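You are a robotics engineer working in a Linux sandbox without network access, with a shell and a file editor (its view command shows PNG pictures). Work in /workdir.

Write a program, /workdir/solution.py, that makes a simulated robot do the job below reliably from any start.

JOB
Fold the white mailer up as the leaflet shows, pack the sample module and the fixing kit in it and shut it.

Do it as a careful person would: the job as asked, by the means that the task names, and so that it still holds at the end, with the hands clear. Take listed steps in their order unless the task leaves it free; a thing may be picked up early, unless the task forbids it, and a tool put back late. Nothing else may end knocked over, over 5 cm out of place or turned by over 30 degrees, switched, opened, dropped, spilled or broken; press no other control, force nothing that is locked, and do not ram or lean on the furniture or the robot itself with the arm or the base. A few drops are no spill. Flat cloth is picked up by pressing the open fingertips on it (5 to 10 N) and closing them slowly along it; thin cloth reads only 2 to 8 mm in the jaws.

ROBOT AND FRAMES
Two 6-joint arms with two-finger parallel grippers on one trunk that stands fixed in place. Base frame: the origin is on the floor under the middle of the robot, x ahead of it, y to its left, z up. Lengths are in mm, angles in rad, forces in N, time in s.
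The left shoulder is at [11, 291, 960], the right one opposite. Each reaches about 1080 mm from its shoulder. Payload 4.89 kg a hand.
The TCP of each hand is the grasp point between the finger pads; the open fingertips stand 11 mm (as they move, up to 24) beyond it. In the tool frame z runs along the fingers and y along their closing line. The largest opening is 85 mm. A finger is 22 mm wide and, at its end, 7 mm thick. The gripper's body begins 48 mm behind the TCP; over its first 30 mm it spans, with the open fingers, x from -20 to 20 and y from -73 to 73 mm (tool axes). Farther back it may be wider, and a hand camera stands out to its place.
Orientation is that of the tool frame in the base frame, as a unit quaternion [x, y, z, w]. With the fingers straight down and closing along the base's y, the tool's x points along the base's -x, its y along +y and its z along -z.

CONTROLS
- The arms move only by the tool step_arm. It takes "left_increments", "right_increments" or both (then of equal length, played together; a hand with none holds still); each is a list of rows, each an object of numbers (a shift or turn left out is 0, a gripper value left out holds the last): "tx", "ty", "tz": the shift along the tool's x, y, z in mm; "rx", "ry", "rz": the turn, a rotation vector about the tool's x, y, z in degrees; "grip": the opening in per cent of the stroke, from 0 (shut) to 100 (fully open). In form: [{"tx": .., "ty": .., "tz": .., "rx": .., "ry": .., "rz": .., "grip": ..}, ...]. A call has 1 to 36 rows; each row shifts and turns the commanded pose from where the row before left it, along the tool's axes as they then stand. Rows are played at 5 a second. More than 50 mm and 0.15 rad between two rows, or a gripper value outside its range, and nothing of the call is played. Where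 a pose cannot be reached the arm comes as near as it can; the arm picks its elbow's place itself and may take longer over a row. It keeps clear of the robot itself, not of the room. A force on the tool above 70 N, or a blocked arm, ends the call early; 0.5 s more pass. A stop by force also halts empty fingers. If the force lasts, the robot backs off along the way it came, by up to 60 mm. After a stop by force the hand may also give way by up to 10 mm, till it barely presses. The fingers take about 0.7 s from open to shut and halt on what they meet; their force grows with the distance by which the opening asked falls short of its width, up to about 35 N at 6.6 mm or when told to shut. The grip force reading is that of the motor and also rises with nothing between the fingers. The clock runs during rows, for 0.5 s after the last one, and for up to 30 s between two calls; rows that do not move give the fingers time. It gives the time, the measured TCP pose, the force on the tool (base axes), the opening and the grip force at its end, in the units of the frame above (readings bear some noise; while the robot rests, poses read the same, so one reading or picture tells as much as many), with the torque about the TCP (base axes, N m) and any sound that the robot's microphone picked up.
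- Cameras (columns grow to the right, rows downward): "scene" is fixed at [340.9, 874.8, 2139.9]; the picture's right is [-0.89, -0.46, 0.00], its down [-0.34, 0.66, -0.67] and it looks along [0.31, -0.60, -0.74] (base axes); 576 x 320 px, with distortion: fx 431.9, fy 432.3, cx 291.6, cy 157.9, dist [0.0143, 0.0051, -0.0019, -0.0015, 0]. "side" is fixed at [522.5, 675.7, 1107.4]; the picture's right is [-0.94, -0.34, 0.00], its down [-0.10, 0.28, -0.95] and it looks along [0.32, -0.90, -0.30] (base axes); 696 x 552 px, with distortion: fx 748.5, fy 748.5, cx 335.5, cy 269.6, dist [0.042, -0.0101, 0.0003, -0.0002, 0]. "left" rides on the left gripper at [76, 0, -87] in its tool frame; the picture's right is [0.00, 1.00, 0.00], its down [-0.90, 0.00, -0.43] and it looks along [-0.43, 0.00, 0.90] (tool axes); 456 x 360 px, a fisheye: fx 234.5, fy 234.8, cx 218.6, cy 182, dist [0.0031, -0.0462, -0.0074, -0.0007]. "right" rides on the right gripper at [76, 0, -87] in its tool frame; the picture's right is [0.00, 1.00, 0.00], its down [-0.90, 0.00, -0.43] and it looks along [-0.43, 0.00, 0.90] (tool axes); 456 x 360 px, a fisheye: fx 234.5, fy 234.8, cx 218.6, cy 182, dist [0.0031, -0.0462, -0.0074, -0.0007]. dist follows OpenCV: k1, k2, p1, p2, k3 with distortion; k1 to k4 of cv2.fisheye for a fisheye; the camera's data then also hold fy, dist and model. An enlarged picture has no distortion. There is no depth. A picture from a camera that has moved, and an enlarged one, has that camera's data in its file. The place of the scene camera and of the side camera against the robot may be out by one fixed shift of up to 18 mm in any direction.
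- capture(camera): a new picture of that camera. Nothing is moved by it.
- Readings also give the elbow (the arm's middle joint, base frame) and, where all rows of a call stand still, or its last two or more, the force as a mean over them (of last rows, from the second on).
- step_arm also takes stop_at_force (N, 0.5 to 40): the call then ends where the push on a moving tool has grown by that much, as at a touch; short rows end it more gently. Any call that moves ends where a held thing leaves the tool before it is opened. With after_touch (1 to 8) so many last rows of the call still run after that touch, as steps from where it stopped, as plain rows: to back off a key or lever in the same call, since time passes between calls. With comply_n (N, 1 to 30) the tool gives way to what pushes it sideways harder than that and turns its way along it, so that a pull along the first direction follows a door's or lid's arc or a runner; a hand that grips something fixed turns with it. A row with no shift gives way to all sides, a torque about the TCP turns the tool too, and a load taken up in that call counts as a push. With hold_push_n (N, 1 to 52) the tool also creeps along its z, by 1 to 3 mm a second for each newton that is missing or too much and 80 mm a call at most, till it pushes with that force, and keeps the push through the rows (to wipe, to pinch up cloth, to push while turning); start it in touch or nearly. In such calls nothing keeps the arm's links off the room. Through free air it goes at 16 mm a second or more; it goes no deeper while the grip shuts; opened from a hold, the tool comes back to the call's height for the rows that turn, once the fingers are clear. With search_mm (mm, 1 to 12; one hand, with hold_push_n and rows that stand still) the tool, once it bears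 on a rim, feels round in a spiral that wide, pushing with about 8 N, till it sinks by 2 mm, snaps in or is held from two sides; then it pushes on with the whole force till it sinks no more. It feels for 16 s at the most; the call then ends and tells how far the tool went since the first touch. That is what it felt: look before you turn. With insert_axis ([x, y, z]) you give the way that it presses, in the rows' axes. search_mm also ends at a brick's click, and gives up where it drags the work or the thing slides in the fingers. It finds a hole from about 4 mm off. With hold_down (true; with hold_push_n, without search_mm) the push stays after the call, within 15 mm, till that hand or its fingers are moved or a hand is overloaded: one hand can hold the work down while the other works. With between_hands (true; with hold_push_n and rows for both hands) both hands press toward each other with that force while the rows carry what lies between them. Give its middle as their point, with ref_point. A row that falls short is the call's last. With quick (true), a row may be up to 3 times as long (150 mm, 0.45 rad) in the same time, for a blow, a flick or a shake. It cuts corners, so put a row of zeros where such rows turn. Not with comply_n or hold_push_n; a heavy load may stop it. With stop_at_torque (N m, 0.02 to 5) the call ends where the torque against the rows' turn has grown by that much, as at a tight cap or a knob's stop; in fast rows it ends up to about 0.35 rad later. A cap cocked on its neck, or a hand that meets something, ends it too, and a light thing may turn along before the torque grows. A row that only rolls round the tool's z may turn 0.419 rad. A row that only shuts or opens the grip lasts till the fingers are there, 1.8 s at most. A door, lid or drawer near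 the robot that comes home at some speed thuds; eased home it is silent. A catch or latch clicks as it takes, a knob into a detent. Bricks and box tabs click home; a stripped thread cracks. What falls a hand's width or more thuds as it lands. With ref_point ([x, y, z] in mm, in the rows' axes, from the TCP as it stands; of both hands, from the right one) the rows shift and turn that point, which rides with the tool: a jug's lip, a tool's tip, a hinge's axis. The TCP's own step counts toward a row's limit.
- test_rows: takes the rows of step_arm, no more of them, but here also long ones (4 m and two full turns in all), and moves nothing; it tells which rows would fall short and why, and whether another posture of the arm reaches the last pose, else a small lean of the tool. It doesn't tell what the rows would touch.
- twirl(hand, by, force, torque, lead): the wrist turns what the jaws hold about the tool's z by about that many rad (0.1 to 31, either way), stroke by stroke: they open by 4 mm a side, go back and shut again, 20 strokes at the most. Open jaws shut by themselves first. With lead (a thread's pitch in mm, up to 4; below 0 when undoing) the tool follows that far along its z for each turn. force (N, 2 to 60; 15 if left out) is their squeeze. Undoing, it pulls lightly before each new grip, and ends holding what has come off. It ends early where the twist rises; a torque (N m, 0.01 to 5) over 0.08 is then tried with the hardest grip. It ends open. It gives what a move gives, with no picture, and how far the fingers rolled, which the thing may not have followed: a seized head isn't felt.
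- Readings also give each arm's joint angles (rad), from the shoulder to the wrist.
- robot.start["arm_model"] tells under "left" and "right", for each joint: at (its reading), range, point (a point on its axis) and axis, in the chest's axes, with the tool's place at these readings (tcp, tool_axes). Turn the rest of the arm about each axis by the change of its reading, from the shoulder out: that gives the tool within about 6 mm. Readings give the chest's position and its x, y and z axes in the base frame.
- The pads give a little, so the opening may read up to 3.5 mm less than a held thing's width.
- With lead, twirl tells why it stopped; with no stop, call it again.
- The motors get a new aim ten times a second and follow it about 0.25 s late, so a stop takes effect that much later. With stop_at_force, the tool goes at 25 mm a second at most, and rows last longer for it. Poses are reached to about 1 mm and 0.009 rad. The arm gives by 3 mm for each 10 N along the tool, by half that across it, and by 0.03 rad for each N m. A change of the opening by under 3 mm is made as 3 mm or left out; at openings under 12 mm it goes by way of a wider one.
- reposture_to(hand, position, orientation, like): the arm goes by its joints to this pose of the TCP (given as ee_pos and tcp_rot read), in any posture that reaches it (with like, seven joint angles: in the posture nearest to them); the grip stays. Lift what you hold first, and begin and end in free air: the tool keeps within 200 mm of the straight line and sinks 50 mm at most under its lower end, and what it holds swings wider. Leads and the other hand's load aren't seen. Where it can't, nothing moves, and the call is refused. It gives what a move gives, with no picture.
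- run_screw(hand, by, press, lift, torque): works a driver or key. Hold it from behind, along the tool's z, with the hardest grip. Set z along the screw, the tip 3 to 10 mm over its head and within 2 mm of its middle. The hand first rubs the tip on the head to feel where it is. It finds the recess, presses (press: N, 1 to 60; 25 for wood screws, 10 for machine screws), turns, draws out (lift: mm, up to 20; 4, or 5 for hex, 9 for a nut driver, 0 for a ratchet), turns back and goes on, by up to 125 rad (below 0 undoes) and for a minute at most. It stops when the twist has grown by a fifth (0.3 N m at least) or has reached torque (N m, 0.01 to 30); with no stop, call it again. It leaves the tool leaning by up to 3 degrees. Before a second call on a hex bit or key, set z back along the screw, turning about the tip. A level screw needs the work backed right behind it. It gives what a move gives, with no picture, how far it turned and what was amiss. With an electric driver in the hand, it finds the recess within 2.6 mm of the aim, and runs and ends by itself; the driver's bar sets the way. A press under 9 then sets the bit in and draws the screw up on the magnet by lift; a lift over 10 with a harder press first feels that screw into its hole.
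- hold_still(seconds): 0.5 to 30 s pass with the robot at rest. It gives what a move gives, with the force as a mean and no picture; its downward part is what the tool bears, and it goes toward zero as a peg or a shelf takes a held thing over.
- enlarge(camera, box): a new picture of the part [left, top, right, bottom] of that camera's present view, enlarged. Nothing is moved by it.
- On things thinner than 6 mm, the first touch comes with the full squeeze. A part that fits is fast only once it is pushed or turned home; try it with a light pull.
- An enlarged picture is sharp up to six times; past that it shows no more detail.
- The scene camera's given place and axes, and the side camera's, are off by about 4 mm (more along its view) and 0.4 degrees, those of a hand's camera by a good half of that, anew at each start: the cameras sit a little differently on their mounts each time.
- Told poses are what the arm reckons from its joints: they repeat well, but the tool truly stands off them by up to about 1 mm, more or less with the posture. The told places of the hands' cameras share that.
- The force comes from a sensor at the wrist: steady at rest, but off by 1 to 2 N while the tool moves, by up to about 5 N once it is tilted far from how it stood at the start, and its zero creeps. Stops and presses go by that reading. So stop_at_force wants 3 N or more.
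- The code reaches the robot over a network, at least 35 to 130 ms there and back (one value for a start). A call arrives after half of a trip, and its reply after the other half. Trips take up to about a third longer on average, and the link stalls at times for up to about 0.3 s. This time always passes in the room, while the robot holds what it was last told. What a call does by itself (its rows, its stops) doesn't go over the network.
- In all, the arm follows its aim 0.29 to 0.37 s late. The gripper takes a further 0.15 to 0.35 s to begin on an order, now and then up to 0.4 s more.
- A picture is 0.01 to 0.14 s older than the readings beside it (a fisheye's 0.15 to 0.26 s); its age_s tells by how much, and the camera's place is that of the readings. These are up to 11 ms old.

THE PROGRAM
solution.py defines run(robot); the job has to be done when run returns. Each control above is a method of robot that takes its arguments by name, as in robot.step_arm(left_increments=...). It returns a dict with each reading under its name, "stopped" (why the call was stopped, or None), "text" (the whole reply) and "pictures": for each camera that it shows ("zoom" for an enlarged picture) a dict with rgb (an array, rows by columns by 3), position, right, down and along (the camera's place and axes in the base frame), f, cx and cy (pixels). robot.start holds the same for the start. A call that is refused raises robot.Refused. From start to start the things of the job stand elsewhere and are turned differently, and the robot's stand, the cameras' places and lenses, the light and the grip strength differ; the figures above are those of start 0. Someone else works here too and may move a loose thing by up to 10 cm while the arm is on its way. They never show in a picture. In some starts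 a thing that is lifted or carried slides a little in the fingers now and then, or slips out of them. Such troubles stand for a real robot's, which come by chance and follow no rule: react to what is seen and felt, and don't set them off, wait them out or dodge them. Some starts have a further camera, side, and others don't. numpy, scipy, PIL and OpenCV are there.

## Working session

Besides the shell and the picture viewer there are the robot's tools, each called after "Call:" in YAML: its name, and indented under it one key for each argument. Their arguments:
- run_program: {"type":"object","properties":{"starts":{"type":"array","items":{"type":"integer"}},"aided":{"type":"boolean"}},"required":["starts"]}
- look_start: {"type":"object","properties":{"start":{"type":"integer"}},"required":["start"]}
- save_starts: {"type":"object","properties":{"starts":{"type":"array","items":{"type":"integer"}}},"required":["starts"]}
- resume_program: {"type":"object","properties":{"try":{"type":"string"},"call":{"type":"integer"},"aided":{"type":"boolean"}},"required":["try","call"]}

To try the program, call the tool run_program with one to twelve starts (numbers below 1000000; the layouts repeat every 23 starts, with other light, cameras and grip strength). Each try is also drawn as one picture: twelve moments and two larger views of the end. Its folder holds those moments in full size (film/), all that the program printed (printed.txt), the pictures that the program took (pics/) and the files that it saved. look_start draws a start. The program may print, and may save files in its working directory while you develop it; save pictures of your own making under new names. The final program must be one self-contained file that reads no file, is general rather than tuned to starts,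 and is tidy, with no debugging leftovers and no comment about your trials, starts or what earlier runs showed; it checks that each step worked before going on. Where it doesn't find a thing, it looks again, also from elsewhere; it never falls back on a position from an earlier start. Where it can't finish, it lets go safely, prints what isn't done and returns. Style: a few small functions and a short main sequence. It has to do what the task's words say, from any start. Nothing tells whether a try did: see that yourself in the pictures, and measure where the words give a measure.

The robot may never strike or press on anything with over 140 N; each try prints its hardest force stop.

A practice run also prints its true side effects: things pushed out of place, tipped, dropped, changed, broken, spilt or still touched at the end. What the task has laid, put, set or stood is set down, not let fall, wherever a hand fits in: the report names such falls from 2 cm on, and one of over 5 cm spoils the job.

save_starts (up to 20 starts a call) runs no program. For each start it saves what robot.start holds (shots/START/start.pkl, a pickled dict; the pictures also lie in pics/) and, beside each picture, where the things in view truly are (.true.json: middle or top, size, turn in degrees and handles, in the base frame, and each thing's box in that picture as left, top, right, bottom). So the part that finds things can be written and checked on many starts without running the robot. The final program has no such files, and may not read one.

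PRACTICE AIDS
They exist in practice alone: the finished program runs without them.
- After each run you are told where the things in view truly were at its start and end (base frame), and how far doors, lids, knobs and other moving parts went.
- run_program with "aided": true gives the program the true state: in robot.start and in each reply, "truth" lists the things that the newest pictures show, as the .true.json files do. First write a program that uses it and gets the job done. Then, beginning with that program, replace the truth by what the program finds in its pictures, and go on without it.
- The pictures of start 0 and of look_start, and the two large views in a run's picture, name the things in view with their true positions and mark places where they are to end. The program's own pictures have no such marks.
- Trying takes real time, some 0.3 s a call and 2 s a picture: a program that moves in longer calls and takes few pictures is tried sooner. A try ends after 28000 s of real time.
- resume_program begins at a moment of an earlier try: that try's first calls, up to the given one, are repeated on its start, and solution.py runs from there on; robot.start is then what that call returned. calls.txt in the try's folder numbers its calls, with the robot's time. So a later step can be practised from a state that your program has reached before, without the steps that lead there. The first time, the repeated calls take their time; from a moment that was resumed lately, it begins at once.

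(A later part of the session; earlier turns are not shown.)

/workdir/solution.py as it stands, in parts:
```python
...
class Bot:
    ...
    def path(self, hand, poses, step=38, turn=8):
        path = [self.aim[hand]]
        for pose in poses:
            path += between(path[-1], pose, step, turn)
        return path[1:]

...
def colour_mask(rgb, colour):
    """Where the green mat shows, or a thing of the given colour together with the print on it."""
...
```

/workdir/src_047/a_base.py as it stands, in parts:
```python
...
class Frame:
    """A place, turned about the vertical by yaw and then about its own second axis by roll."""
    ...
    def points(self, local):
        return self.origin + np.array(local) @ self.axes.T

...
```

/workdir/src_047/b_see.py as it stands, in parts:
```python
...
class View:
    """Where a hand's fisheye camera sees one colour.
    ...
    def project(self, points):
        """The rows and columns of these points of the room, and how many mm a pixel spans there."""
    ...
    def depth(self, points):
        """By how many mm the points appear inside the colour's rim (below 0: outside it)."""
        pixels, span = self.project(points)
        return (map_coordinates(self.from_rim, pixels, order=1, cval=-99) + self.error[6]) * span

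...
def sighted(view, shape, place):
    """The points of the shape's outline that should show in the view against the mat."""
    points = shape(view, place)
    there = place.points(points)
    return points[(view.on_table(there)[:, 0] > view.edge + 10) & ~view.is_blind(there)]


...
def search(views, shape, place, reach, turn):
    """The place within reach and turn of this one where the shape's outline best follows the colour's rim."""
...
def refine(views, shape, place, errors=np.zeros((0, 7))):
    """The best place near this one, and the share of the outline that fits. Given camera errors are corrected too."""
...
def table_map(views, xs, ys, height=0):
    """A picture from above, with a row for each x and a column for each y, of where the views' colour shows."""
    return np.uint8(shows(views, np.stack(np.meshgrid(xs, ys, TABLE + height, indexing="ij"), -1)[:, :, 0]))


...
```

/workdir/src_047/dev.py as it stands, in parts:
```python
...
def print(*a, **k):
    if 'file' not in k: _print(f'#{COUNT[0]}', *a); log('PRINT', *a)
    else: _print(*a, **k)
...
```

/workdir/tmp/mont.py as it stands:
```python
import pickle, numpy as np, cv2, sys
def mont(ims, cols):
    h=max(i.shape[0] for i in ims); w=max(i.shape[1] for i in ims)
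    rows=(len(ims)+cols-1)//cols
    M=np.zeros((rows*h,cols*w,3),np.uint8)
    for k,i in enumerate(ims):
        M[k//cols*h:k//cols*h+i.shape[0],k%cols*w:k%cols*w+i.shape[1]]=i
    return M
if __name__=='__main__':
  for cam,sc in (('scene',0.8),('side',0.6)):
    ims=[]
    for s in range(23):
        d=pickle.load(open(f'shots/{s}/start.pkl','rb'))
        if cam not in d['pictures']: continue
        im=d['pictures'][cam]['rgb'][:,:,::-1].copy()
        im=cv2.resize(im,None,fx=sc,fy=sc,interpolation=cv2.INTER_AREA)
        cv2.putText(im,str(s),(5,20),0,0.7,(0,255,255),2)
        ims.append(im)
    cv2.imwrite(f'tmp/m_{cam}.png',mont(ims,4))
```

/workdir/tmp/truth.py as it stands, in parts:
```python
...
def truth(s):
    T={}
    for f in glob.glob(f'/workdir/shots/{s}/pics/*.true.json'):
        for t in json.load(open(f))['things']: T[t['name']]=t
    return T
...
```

```bash
cd /workdir && cat > tmp/u1.py <<'P'
import sys, glob, json, cv2, numpy as np
sys.path.insert(0,'/workdir'); sys.path.insert(0,'/workdir/tmp')
from mont import mont
import solution as S
def load(f):
    d=json.load(open(f[:-4]+'.json')); d['rgb']=cv2.imread(f)[:,:,::-1].copy()
    for k in ('position','right','down','along'): d[k]=np.array(d[k])
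    return d
if __name__=='__main__':
    run=sys.argv[1]; fs=[f for f in sorted(glob.glob(f'/workdir/runs/{run}/pics/*.png')) if 'left' in f or 'right' in f]
    a,b=int(sys.argv[2]),int(sys.argv[3]); fs=[f for f in fs if a<=int(f.split('/')[-1][:3])<=b]
    ims=[]
    for f in fs:
        im=cv2.imread(f); m=S.colour_mask(im[:,:,::-1].copy(),'green')
        e=cv2.morphologyEx(m,cv2.MORPH_GRADIENT,np.ones((2,2)))
        o=im.copy(); o[e>0]=(0,0,255); cv2.putText(o,f.split('/')[-1][:-4],(5,20),0,0.6,(0,255,255),2); ims.append(o)
    cv2.imwrite('/workdir/tmp/a.png',mont(ims,min(3,len(ims))))
P
python3 tmp/u1.py 047_start201 3 14; cat runs/047_start201/pics/003_left.json
```

```text
{"position": [499.5, 113.9, 1110.9], "right": [-0.3404, 0.9403, -0.0013], "down": [0.8483, 0.3077, 0.431], "along": [0.4058, 0.1457, -0.9023], "f": 234.5, "cx": 218.6, "cy": 182.0, "fy": 234.8, "dist": [0.0031, -0.0462, -0.0074, -0.0007], "model": "fisheye", "age_s": 0.219}
```

View /workdir/tmp/a.png

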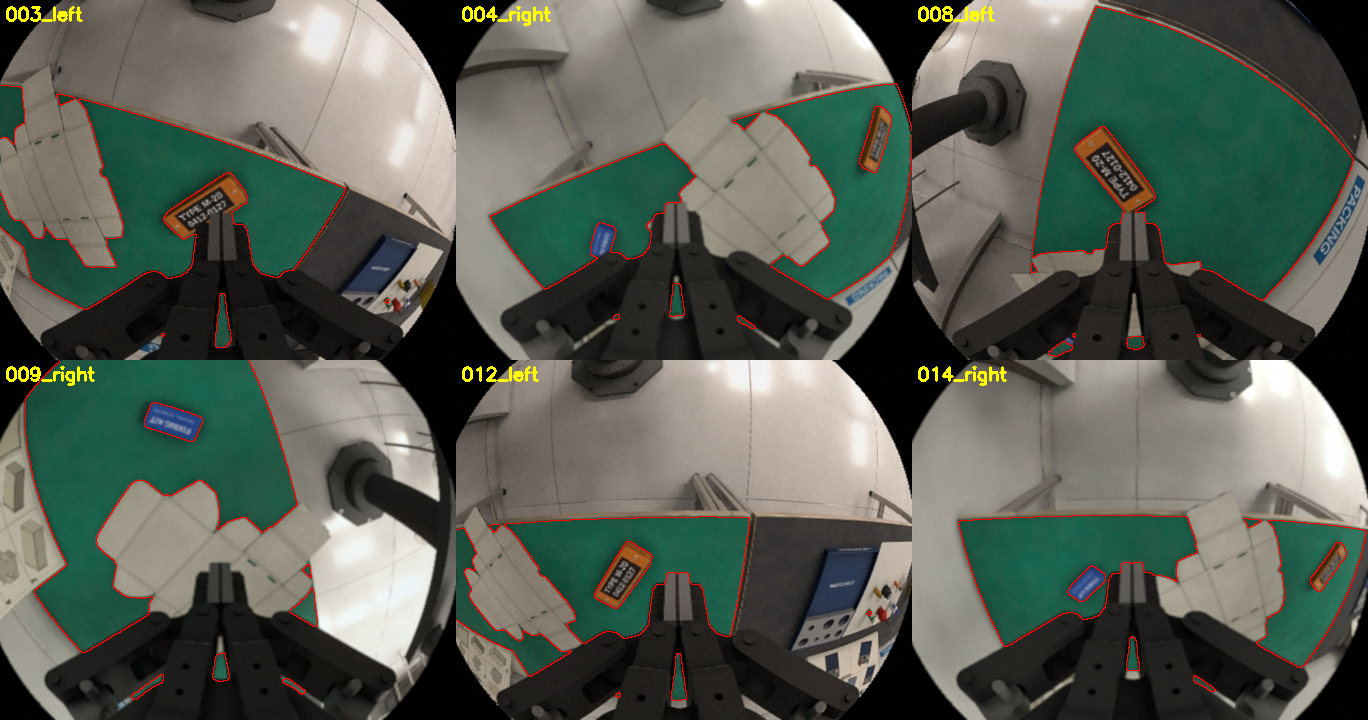

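```bash
cd /workdir && cat > tmp/u2.py <<'P'
import sys, time; sys.path.insert(0,'/workdir/tmp')
from u1 import *
run=sys.argv[1]; truth=eval(sys.argv[2])
fs=[f for f in sorted(glob.glob(f'/workdir/runs/{run}/pics/*.png')) if ('left' in f or 'right' in f) and '000_' not in f][:6]
errors=np.zeros((2,7))
views=[S.View(load(f),'green',errors[0 if 'left' in f else 1],600) for f in fs]
xs, ys = np.arange(400, 1100, 2), np.arange(-1000, 700, 10)
mat = S.table_map(views, xs, ys); columns = mat.sum(0) > 60
edge=np.median(xs[mat[:, columns].argmax(0)]); print(edge, ys[columns][[0,-1]])
for yaw in range(0,360,24):
    t=time.time(); p=S.search(views,S.FLAT,S.Frame((edge+200,-200,740),yaw),270,8); q,sh=S.refine(views,S.FLAT,p)
    print(yaw,p.origin[:2],p.yaw,q.origin[:2].round(),round(q.yaw,1),round(sh,2),round(time.time()-t,1))
p=S.Frame((*truth[:2],740),truth[2]); print(S.refine(views,S.FLAT,p)[1]); q,sh=S.refine(views,S.FLAT,p,errors); print(q.origin,q.yaw,sh,errors.round(1))
P
python3 tmp/u2.py 047_start201 "(769,-137,-152)"
```

```text
594.0 [-780  420]
0 [ 752.  -156.5] 23.0 [ 769. -139.] 27.7 0.27 0.3
24 [ 770. -141.] 28.0 [ 769. -140.] 27.7 0.29 0.2
48 [746.5  25.5] 42.0 [743.  21.] 41.7 0.06 0.2
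72 [ 877.  -217.5] 67.0 [ 877. -217.] 67.1 0.15 0.2
96 [ 800.  -162.5] 84.0 [ 800. -162.] 84.0 0.19 0.2
120 [739. -42.] 138.0 [738. -42.] 138.0 0.15 0.2
144 [ 772. -190.] 159.0 [ 773. -190.] 158.8 0.19 0.2
168 [ 772.5 -190.5] 159.0 [ 773. -190.] 158.8 0.19 0.2
192 [ 775. -137.] -152.0 [ 773. -137.] -152.0 0.45 0.3
216 [ 764.  -138.5] -151.0 [ 772. -137.] -152.2 0.46 0.3
240 [ 721. -177.] -118.0 [ 723. -176.] -118.8 0.16 0.3
264 [696.5  -2. ] -107.0 [697.  -2.] -106.9 0.1 0.2
288 [ 726.5 -188. ] -63.0 [ 726. -191.] -62.6 0.17 0.2
312 [ 758.5 -197. ] -38.0 [ 764. -199.] -38.5 0.17 0.3
336 [ 764.  -200.5] -40.0 [ 769. -200.] -41.5 0.18 0.4
0.46851385390428213
[ 768.64327395 -137.30587199  740.        ] -152.10938507898098 0.6196473551637279 [[ 0.5  0.8 -1.  -0.1 -0.2 -0.4 -0.6]
 [ 0.2  0.   0.1 -0.3  0.1  0.   1. ]]
```

```bash
cd /workdir && cat >> tmp/u2.py <<'P'
ims=[]
for f,v in zip(fs,views):
    im=cv2.resize(cv2.imread(f),None,fx=2,fy=2,interpolation=cv2.INTER_CUBIC)
    pts=q.points(S.sighted(v,S.FLAT,q)); d=v.depth(pts); (r,c),_=v.project(pts)
    for rr,cc,dd in zip(r,c,d): cv2.circle(im,(int(2*cc+1),int(2*rr+1)),2,(0,255,0) if abs(dd)<3.3 else (0,0,255) if dd>0 else (255,0,0),-1)
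    print(f[-14:],len(d),np.percentile(d,[10,25,50,75,90]).round(1))
    ims.append(im)
cv2.imwrite('/workdir/tmp/a.png',mont([ims[i] for i in (0,1,3,5)],2))
P
python3 tmp/u2.py 047_start201 "(769,-137,-152)" | tail -6
```

```text
s/003_left.png 191 [-12.  -10.3  -7.4  -0.7   0.3]
/004_right.png 125 [-2.5 -1.1 -0.1  0.5  1. ]
s/008_left.png 47 [-34.6  -9.1   0.5   1.5   1.9]
/009_right.png 123 [-1.1 -0.5  0.3  0.9  1.5]
s/012_left.png 200 [-12.9 -10.3  -8.4  -0.6   0.7]
/014_right.png 104 [-2.8 -1.2 -0.3  0.6  1.1]
```

View /workdir/tmp/a.png

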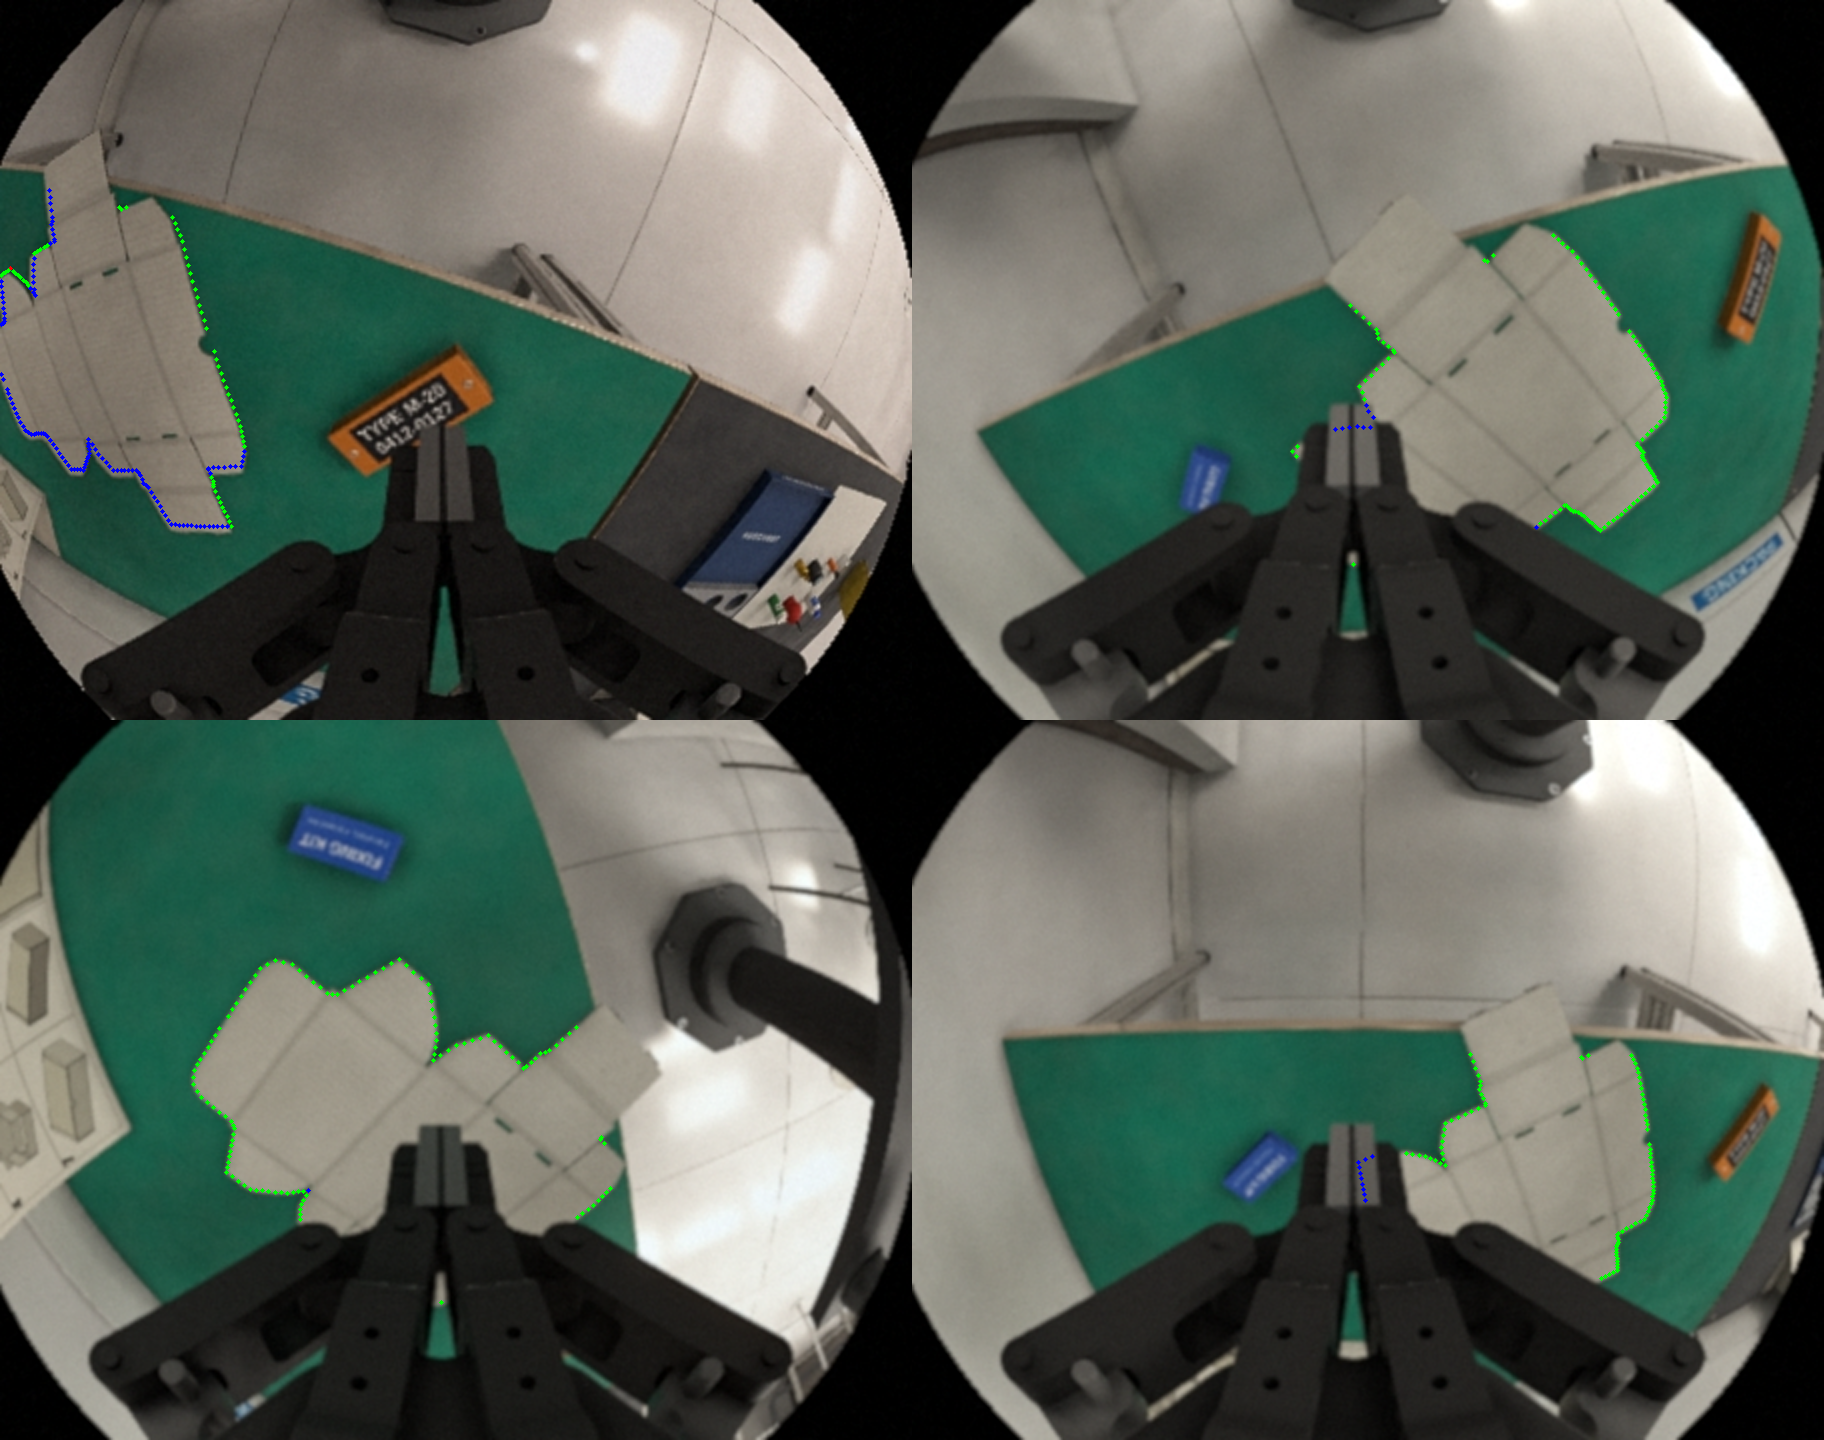

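```bash
cd /workdir && python3 tmp/u2.py 047_start206 "(852,-341,39)" | tail -9; ls runs/047_start206/pics | grep png | tr '\n' ' '; tail -30 runs/047_start206/calls.txt | cut -c1-150
```

```text
0.6744186046511628
[ 850.28137706 -340.15770632  740.        ] 39.10095825630759 0.7397563676633444 [[ 1.3  0.2  0.2 -0.   1.1 -0.4 -0.7]
 [ 0.3  0.2  0.4 -0.2 -0.   0.2  0.4]]
s/003_left.png 172 [-11.4  -9.5  -4.3  -0.1   1.2]
/004_right.png 146 [-1.  -0.6  0.1  0.9  1.4]
s/008_left.png 17 [-34.2 -19.8 -13.6  -6.9  -1.1]
/009_right.png 217 [-1.8 -0.6 -0.2  0.6  1.1]
s/012_left.png 210 [-15.2 -11.   -5.2  -0.2   1.2]
/013_right.png 144 [-1.5 -0.8 -0.2  0.8  1.4]
000_left.png 000_right.png 000_scene.png 000_side.png 003_left.png 004_right.png 008_left.png 009_right.png 012_left.png 013_right.png 017_left.png 018_right.png 022_left.png 025_left.png 039_left.png 040_right.png 044_left.png 045_right.png 048_right.png 062_left.png 063_right.png 067_left.png 068_right.png 071_left.png 072_right.png 076_left.png 083_left.png 084_right.png 088_left.png 095_left.png 096_right.png 100_left.png 61 74.9 s capture
62 79.5 s step_arm
63 80.6 s hold_still
64 80.7 s capture
65 81.6 s step_arm
66 82.5 s step_arm
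67 84.7 s step_arm
68 87.0 s step_arm
69 88.0 s hold_still
70 88.1 s capture
71 88.1 s capture
72 92.5 s step_arm
73 93.5 s hold_still
74 93.6 s capture
75 94.5 s step_arm
76 95.7 s step_arm
77 97.8 s step_arm
78 100.1 s step_arm
79 101.1 s hold_still
80 101.2 s capture
81 101.2 s capture
82 105.7 s step_arm
83 106.7 s hold_still
84 106.8 s capture
85 107.7 s step_arm
86 108.6 s step_arm
87 110.8 s step_arm
88 113.1 s step_arm
89 114.0 s step_arm
90 114.9 s step_arm
```

```bash
cd /workdir && python3 - <<'P'
import sys; sys.path.insert(0,'/workdir/tmp')
from u1 import *
f='runs/047_start201/pics/003_left.png'
d=load(f); im=d['rgb']; m=S.colour_mask(im,'green')
v=S.View(d,'green',np.zeros(7),594); q=S.Frame((769,-137,740),-152)
pts=q.points(S.sighted(v,S.FLAT,q)); (r,c),_=v.project(pts)
k=6; x0,x1,y0,y1=0,140,130,280
a=cv2.resize(im[y0:y1,x0:x1,::-1],None,fx=k,fy=k,interpolation=cv2.INTER_NEAREST); b=a.copy()
M=cv2.resize(m[y0:y1,x0:x1],None,fx=k,fy=k,interpolation=cv2.INTER_NEAREST)
b[cv2.morphologyEx(M,cv2.MORPH_GRADIENT,np.ones((2,2)))>0]=(0,0,255)
for rr,cc in zip(r,c): cv2.circle(b,(int((cc-x0+.5)*k),int((rr-y0+.5)*k)),2,(255,0,0),-1)
cv2.imwrite('tmp/a.png',np.hstack([a,b]))
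print(im[255:275,100]); print(im[200,95:110])
P
```

```text
[[143 133 118]
 [142 132 118]
 [140 130 117]
 [139 128 115]
 [141 131 118]
 [140 129 116]
 [141 130 116]
 [139 128 114]
 [140 130 117]
 [138 133 119]
 [107 114  99]
 [ 64  89  72]
 [ 33  75  56]
 [ 25  75  59]
 [ 23  77  59]
 [ 25  78  61]
 [ 25  77  60]
 [ 24  79  61]
 [ 25  79  62]
 [ 25  78  61]]
[[140 130 115]
 [141 130 117]
 [143 134 120]
 [142 133 119]
 [137 127 113]
 [137 128 114]
 [142 131 117]
 [142 131 120]
 [145 134 122]
 [141 131 118]
 [142 132 118]
 [145 135 121]
 [145 135 122]
 [143 132 119]
 [145 135 121]]
```

View /workdir/tmp/a.png

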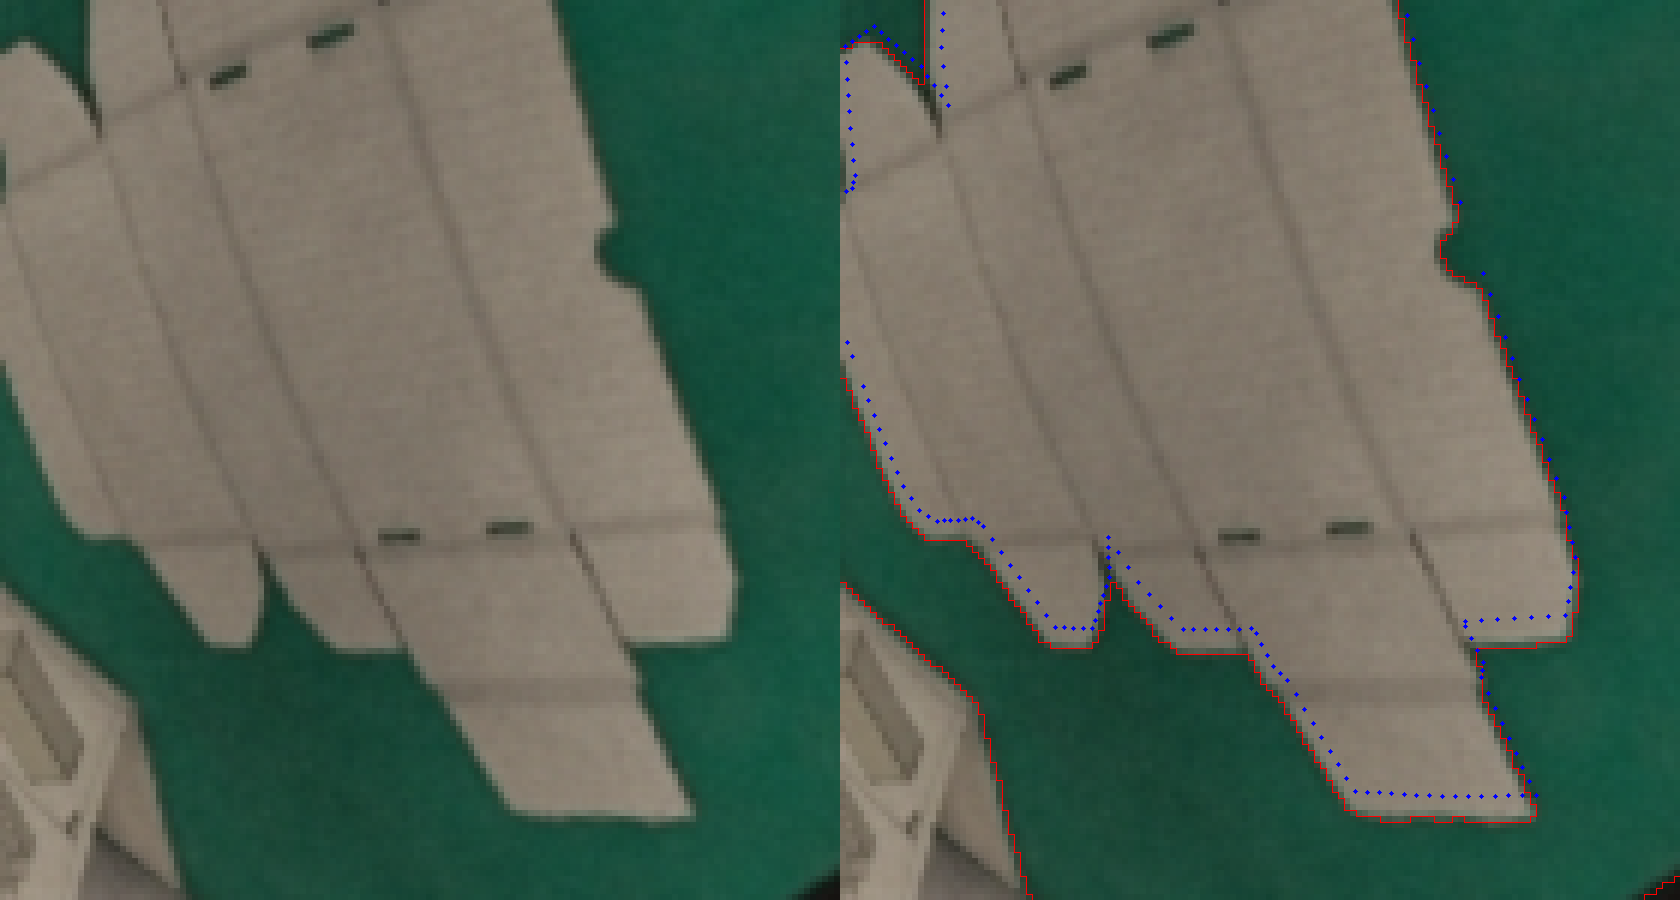

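```bash
cd /workdir && python3 tmp/u2.py 047_start203 "(795,-124,-105)" | tail -9; ls runs/047_start203/pics | grep png | tail -32 | tr '\n' ' '; tail -62 runs/047_start203/calls.txt | cut -c1-150 | tr '\n' ';'; ls runs/047_start203/film
```

```text
0.9126539753639418
[ 794.7942783  -123.01150368  740.        ] -105.50997948751342 0.9608062709966405 [[-0.   0.3 -0.  -0.3  0.2 -0.1  0.5]
 [-0.1 -0.8 -0.   0.5 -0.1 -0.2  0.6]]
s/003_left.png 237 [-0.9 -0.4  0.1  0.6  1.4]
/004_right.png 150 [-1.4 -0.9 -0.2  0.4  1. ]
s/008_left.png 61 [-33.4  -1.4  -0.5   0.1   0.8]
/009_right.png 134 [-1.7 -0.9 -0.1  0.6  1. ]
s/013_left.png 181 [-1.3 -0.6 -0.1  0.4  1.1]
/014_right.png 133 [-0.8 -0.4  0.1  0.7  1.2]
313_left.png 314_right.png 317_left.png 318_right.png 321_left.png 322_right.png 325_right.png 329_right.png 335_left.png 343_left.png 344_right.png 348_left.png 349_right.png 352_right.png 362_right.png 369_left.png 370_right.png 373_left.png 384_left.png 393_left.png 394_right.png 397_left.png 408_left.png 409_right.png 412_left.png 423_left.png 424_right.png 428_left.png 429_right.png 432_left.png 443_left.png 444_right.png 335 627.9 s capture;336 630.2 s step_arm;337 634.2 s step_arm;338 636.8 s hold_still;339 640.8 s step_arm;340 643.4 s hold_still;341 645.3 s step_arm;342 649.6 s step_arm;343 650.7 s hold_still;344 650.9 s capture;345 651.0 s capture;346 654.8 s step_arm;347 655.9 s hold_still;348 656.0 s capture;349 657.0 s step_arm;350 659.9 s step_arm;351 662.1 s step_arm;352 665.4 s step_arm;353 666.4 s step_arm;354 668.0 s step_arm;355 670.0 s step_arm;356 673.1 s step_arm;357 674.2 s hold_still;358 674.4 s capture;359 674.5 s capture;360 679.3 s step_arm;361 680.4 s hold_still;362 680.5 s capture;363 681.5 s step_arm;364 684.3 s step_arm;365 685.9 s step_arm;366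 689.6 s step_arm;367 696.2 s hold_still;368 697.8 s step_arm;369 701.7 s step_arm;370 705.3 s hold_still;371 706.5 s hold_still;372 706.6 s capture;373 706.7 s capture;374 708.7 s step_arm;375 709.7 s step_arm;376 710.8 s hold_still;377 710.9 s capture;378 711.0 s capture;379 715.7 s step_arm;380 716.8 s hold_still;381 716.9 s capture;382 717.9 s step_arm;383 720.6 s step_arm;384 722.2 s step_arm;385 725.9 s step_arm;386 732.5 s hold_still;387 734.1 s step_arm;388 738.0 s step_arm;389 741.7 s hold_still;390 742.8 s hold_still;391 742.9 s capture;392 743.0 s capture;393 745.1 s step_arm;394 746.0 s step_arm;395 747.0 s step_arm;396 748.0 s step_arm;00_0s.png
01_33s.png
02_57s.png
03_91s.png
04_134s.png
05_174s.png
06_245s.png
07_308s.png
08_430s.png
09_591s.png
10_660s.png
11_748s.png
```

View /workdir/runs/047_start203/film.png

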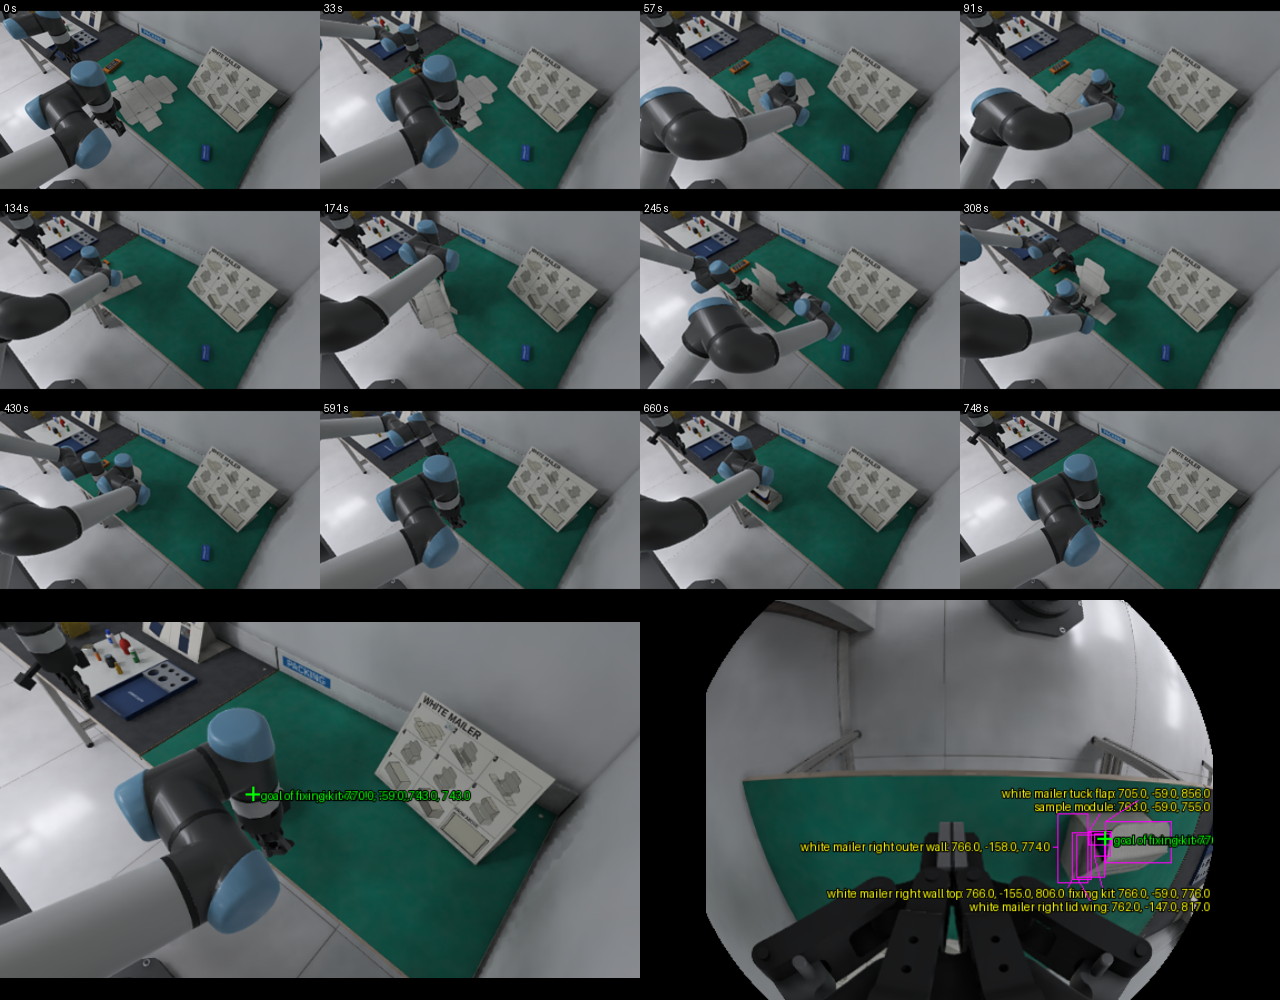

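```bash
cd /workdir && cat seg.sh; for r in 046_start49 046_start75 046_start80 046_start96; do ./seg.sh $r "folding the tuck" "zz" 30 | cut -c1-170; done; cat > tmp/v.py <<'P'
P
python3 tmp/u1.py 047_start203 369 394
```

```text
#!/bin/bash
# seg.sh run 'from' 'to' [n]
awk -v a="STEP $2" -v b="STEP $3" 'index($0,a)==1{p=1} index($0,b)==1{p=0} p' /workdir/runs/$1/log.txt | sed -E 's/ \{.*//; s/ [0-9]+s / /; s/ +/ /g; s/_side_wall//' | grep -v "pic " | head -${4:-60} | cut -c1-170
STEP folding the tuck flap
 BOXERR uv [ 0.6 -3.6] 0.5
#383 fold_flap:1034 r F=3,-1,3 w=2.8 z=171 L=-8 T=94 box(767,-65,741;-90,0) mod(762,-67,755;-92,0) kit(766,-65,776;90,0) 
#385 fold_flap:1034 r F=-2,0,5 w=3.2 z=154 L=34 T=52 
#387 fold_flap:1038 r F=2,0,-4 w=40.0 z=167 L=13 
#388 fold_flap:1039 r F=-1,0,1 w=0.0 z=290 
STEP shutting the lid
 BOXERR uv [0.5 3.4] 0.5
 FIT TRAY n=2 (770,-66;-90) share=0.86 err 2.6,-1.2,0.1
#392 shut_lid:1064 r F=0,-1,1 w=57.6 z=225 
 FIT TRAY n=1 (770,-66;-90) share=0.95 err 2.8,-1.1,-0.1
#395 shut_lid:1066 r F=0,-1,2 w=57.6 z=195 
#396 shut_lid:1067 r F=-3,0,5 w=36.4 z=129 L=37 T=107 
#397 shut_lid:1068 r F=-2,0,3 w=36.0 z=106 L=52 T=113 lw=88 
#398 shut_lid:1069 r F=0,-1,3 w=60.8 z=57 L=91 T=89 rw=89 
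#400 shut_lid:1071 r F=0,0,0 w=60.4 z=71 
#401 shut_lid:1072 r F=0,-1,0 w=0.0 z=290 
 FIT TRAY n=2 (770,-66;-90) share=0.91 err 2.8,-1.2,-0.2
 CLEAR [3.7 4.3 4. 5.5 5.3 5. ]
PRINT END F=89 B=91 L=91 T=89 lo=90 lt=93 li=87 ro=90 rt=90 ri=89 lfe=90 rfe=90 lbe=90 rbe=90 lw=89 rw=89 box(767,-65,741;-90,0) mod(763,-67,755;-92,0) kit(767,-65,776;90
STEP folding the tuck flap
 BOXERR uv [ 0.1 -1.3] 0.3
#326 fold_flap:1034 r F=1,-3,10 w=3.2 z=172 L=-8 T=94 box(767,-63,741;-89,0) mod(761,-65,755;90,0) kit(766,-61,776;-89,0) 
#328 fold_flap:1034 r F=0,-1,6 w=3.2 z=155 L=32 T=53 rw=87 
#330 fold_flap:1038 r F=1,-2,0 w=40.0 z=170 L=11 rw=85 
#331 fold_flap:1039 r F=1,0,-1 w=0.0 z=289 
STEP shutting the lid
 BOXERR uv [0.1 2.7] 0.3
 FIT TRAY n=2 (767,-63;-89) share=0.95 err 0.2,-0.4,-0.3
#335 shut_lid:1064 r F=0,0,0 w=58.4 z=226 
 FIT TRAY n=1 (767,-64;-89) share=0.95 err 0.1,-0.8,-0.2
#338 shut_lid:1066 r F=1,0,0 w=58.4 z=195 
#339 shut_lid:1067 r F=-1,0,5 w=36.3 z=130 L=36 T=102 lt=93 rw=87 
#340 shut_lid:1068 r F=-1,-1,4 w=36.3 z=106 L=53 T=107 lw=88 
#341 shut_lid:1069 r F=0,-1,3 w=60.7 z=57 L=91 T=89 rw=89 
#343 shut_lid:1071 r F=0,-1,0 w=60.5 z=71 
#344 shut_lid:1072 r F=0,0,-1 w=0.0 z=289 
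 FIT TRAY n=2 (767,-63;-89) share=0.98 err 0.1,-0.2,-0.2
 CLEAR [4.7 3.8 3.6 4.2 4. 4. ]
PRINT END F=89 B=91 L=91 T=89 lo=90 lt=93 li=87 ro=90 rt=89 ri=90 lfe=90 rfe=90 lbe=90 rbe=90 lw=89 rw=89 box(767,-63,741;-89,0) mod(761,-65,755;90,0) kit(766,-61,776;-89
STEP folding the tuck flap
 BOXERR uv [-1.8 -1.9] -0.2
#372 fold_flap:1034 r F=2,-1,17 w=2.6 z=173 L=-8 T=93 box(720,-51,741;-92,0) mod(716,-57,755;87,0) kit(723,-54,776;-92,0) 
#374 fold_flap:1034 r F=0,0,10 w=2.6 z=155 L=34 T=51 
#376 fold_flap:1038 r F=1,-1,3 w=39.9 z=170 L=12 
#377 fold_flap:1039 r F=-1,0,0 w=0.0 z=290 
STEP shutting the lid
 BOXERR uv [-3. 3.1] -0.2
 FIT TRAY n=2 (723,-54;-92) share=0.82 err 2.7,-3.2,0.3
 FIT TRAY n=2 (723,-54;-92) share=0.81 err 2.7,-3.2,0.2
 FIT TRAY n=2 (723,-54;-92) share=0.82 err 2.7,-3.2,0.3
 FIT TRAY n=2 (723,-53;-92) share=0.76 err 2.7,-2.4,0.1
 FIT TRAY n=2 (723,-54;-92) share=0.82 err 2.7,-3.1,0.2
 FIT TRAY n=2 (723,-54;-91) share=0.76 err 3.1,-3.3,0.5
 FIT TRAY n=2 (723,-54;-92) share=0.80 err 2.7,-3.2,0.3
 FIT TRAY n=2 (723,-54;-92) share=0.79 err 2.9,-3.2,0.1
 FIT TRAY n=2 (723,-54;-92) share=0.80 err 2.7,-3.1,0.2
 FIT TRAY n=2 (645,208;-89) share=0.41 err -74.9,259.2,2.6
 FIT TRAY n=2 (560,-163;-154) share=0.42 err -160.3,-112.3,-62.3
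#381 shut_lid:1064 r F=-1,0,1 w=58.1 z=224 
 FIT TRAY n=1 (722,-54;-91) share=0.96 err 1.5,-2.9,0.6
#384 shut_lid:1066 r F=0,0,1 w=58.1 z=194 
#385 shut_lid:1067 r F=-4,-1,6 w=36.3 z=128 L=39 T=110 
#386 shut_lid:1068 r F=-3,0,5 w=36.0 z=105 L=54 T=114 lw=88 rw=88 
#387 shut_lid:1069 r F=0,-1,6 w=60.1 z=57 L=91 T=88 rt=92 
#389 shut_lid:1071 r F=0,0,1 w=60.1 z=71 
#390 shut_lid:1072 r F=-1,0,1 w=0.0 z=290 
 FIT TRAY n=2 (723,-54;-92) share=0.83 err 2.2,-2.9,0.1
 FIT TRAY n=2 (723,-54;-92) share=0.83 err 2.2,-2.9,0.1
 FIT TRAY n=2 (723,-54;-92) share=0.83 err 2.2,-2.9,0.1
STEP folding the tuck flap
 BOXERR uv [-2.5 -2.7] 0.1
#370 fold_flap:1034 r F=2,-1,8 w=2.9 z=171 L=-9 T=94 box(718,-59,741;-89,0) mod(716,-65,755;91,0) kit(718,-63,776;-88,0) 
#372 fold_flap:1034 r F=0,-3,6 w=2.9 z=156 L=32 T=54 
#374 fold_flap:1038 r F=1,-1,-2 w=40.0 z=170 L=11 
#375 fold_flap:1039 r F=0,0,1 w=0.0 z=291 
STEP shutting the lid
 BOXERR uv [-3.4 3.4] 0.1
 FIT TRAY n=2 (720,-63;-88) share=0.94 err 1.7,-4.9,0.6
#379 shut_lid:1064 r F=0,1,1 w=58.3 z=225 
 FIT TRAY n=1 (719,-63;-88) share=0.91 err 1.4,-4.9,1.1
#382 shut_lid:1066 r F=0,0,1 w=58.3 z=195 
#383 shut_lid:1067 r F=-1,1,5 w=36.1 z=128 L=36 T=108 rt=92 
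#384 shut_lid:1068 r F=-1,0,4 w=35.2 z=105 L=52 T=114 rw=88 
#385 shut_lid:1069 r F=-1,0,3 w=60.7 z=57 L=91 T=89 
#387 shut_lid:1071 r F=1,0,-1 w=60.5 z=71 
#388 shut_lid:1072 r F=0,0,1 w=0.0 z=291 
 FIT TRAY n=2 (720,-63;-88) share=0.90 err 1.9,-5.0,0.8
 CLEAR [3.1 2.8 3. 6. 5.8 5.6]
PRINT END F=89 B=91 L=91 T=89 lo=90 lt=90 li=89 ro=90 rt=92 ri=87 lfe=90 rfe=90 lbe=90 rbe=90 lw=89 rw=89 box(718,-58,741;-89,0) mod(716,-65,755;91,0) kit(718,-63,776;-88
```

View /workdir/tmp/a.png

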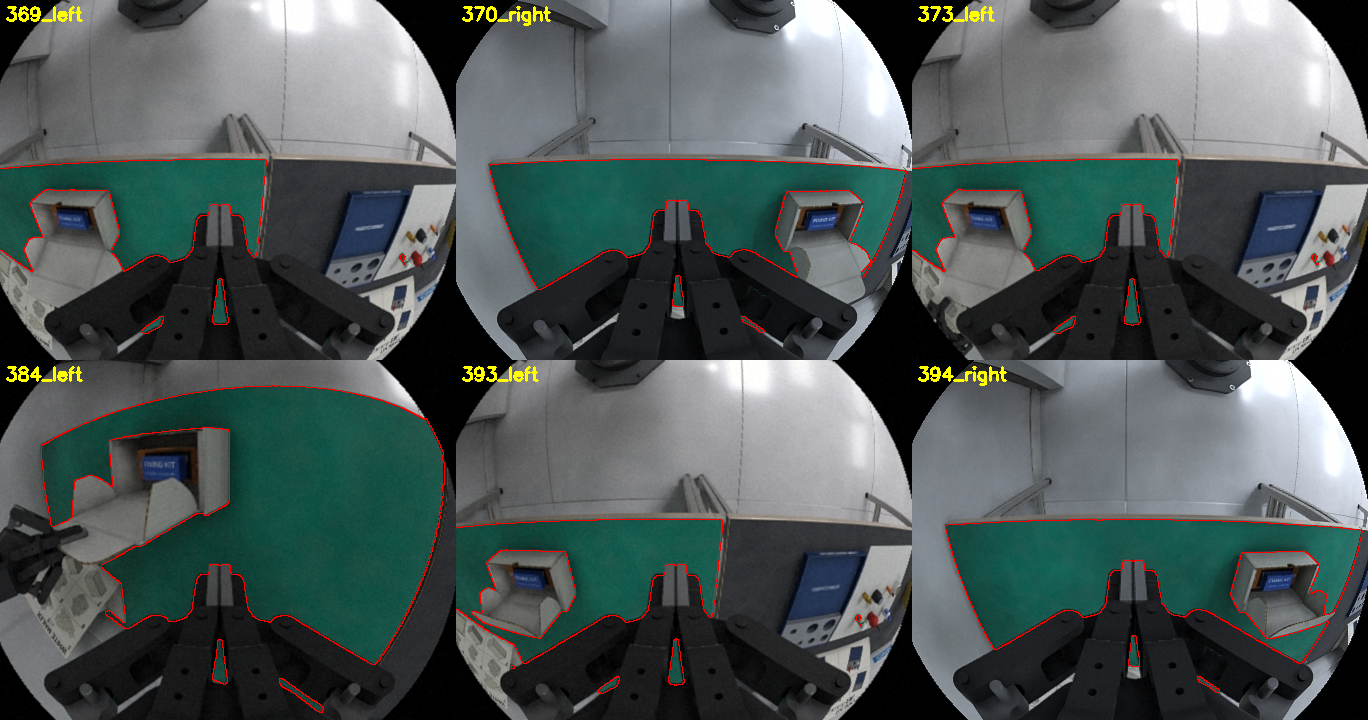

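```bash
cd /workdir && python3 - <<'P'
import cv2, sys
sys.path.insert(0,'tmp'); from mont import mont
ims=[]
for n in ('393_left','408_left','423_left','394_right','409_right','424_right'):
    im=cv2.imread(f'runs/047_start203/pics/{n}.png')
    c=im[170:300,0:150] if 'left' in n else im[170:300,306:456]
    ims.append(cv2.resize(c,None,fx=3.5,fy=3.5,interpolation=cv2.INTER_CUBIC))
cv2.imwrite('tmp/a.png',mont(ims,3))
P
cp runs/047_start203/film/10_660s.png tmp/b.png
```

```text
(no output)
```

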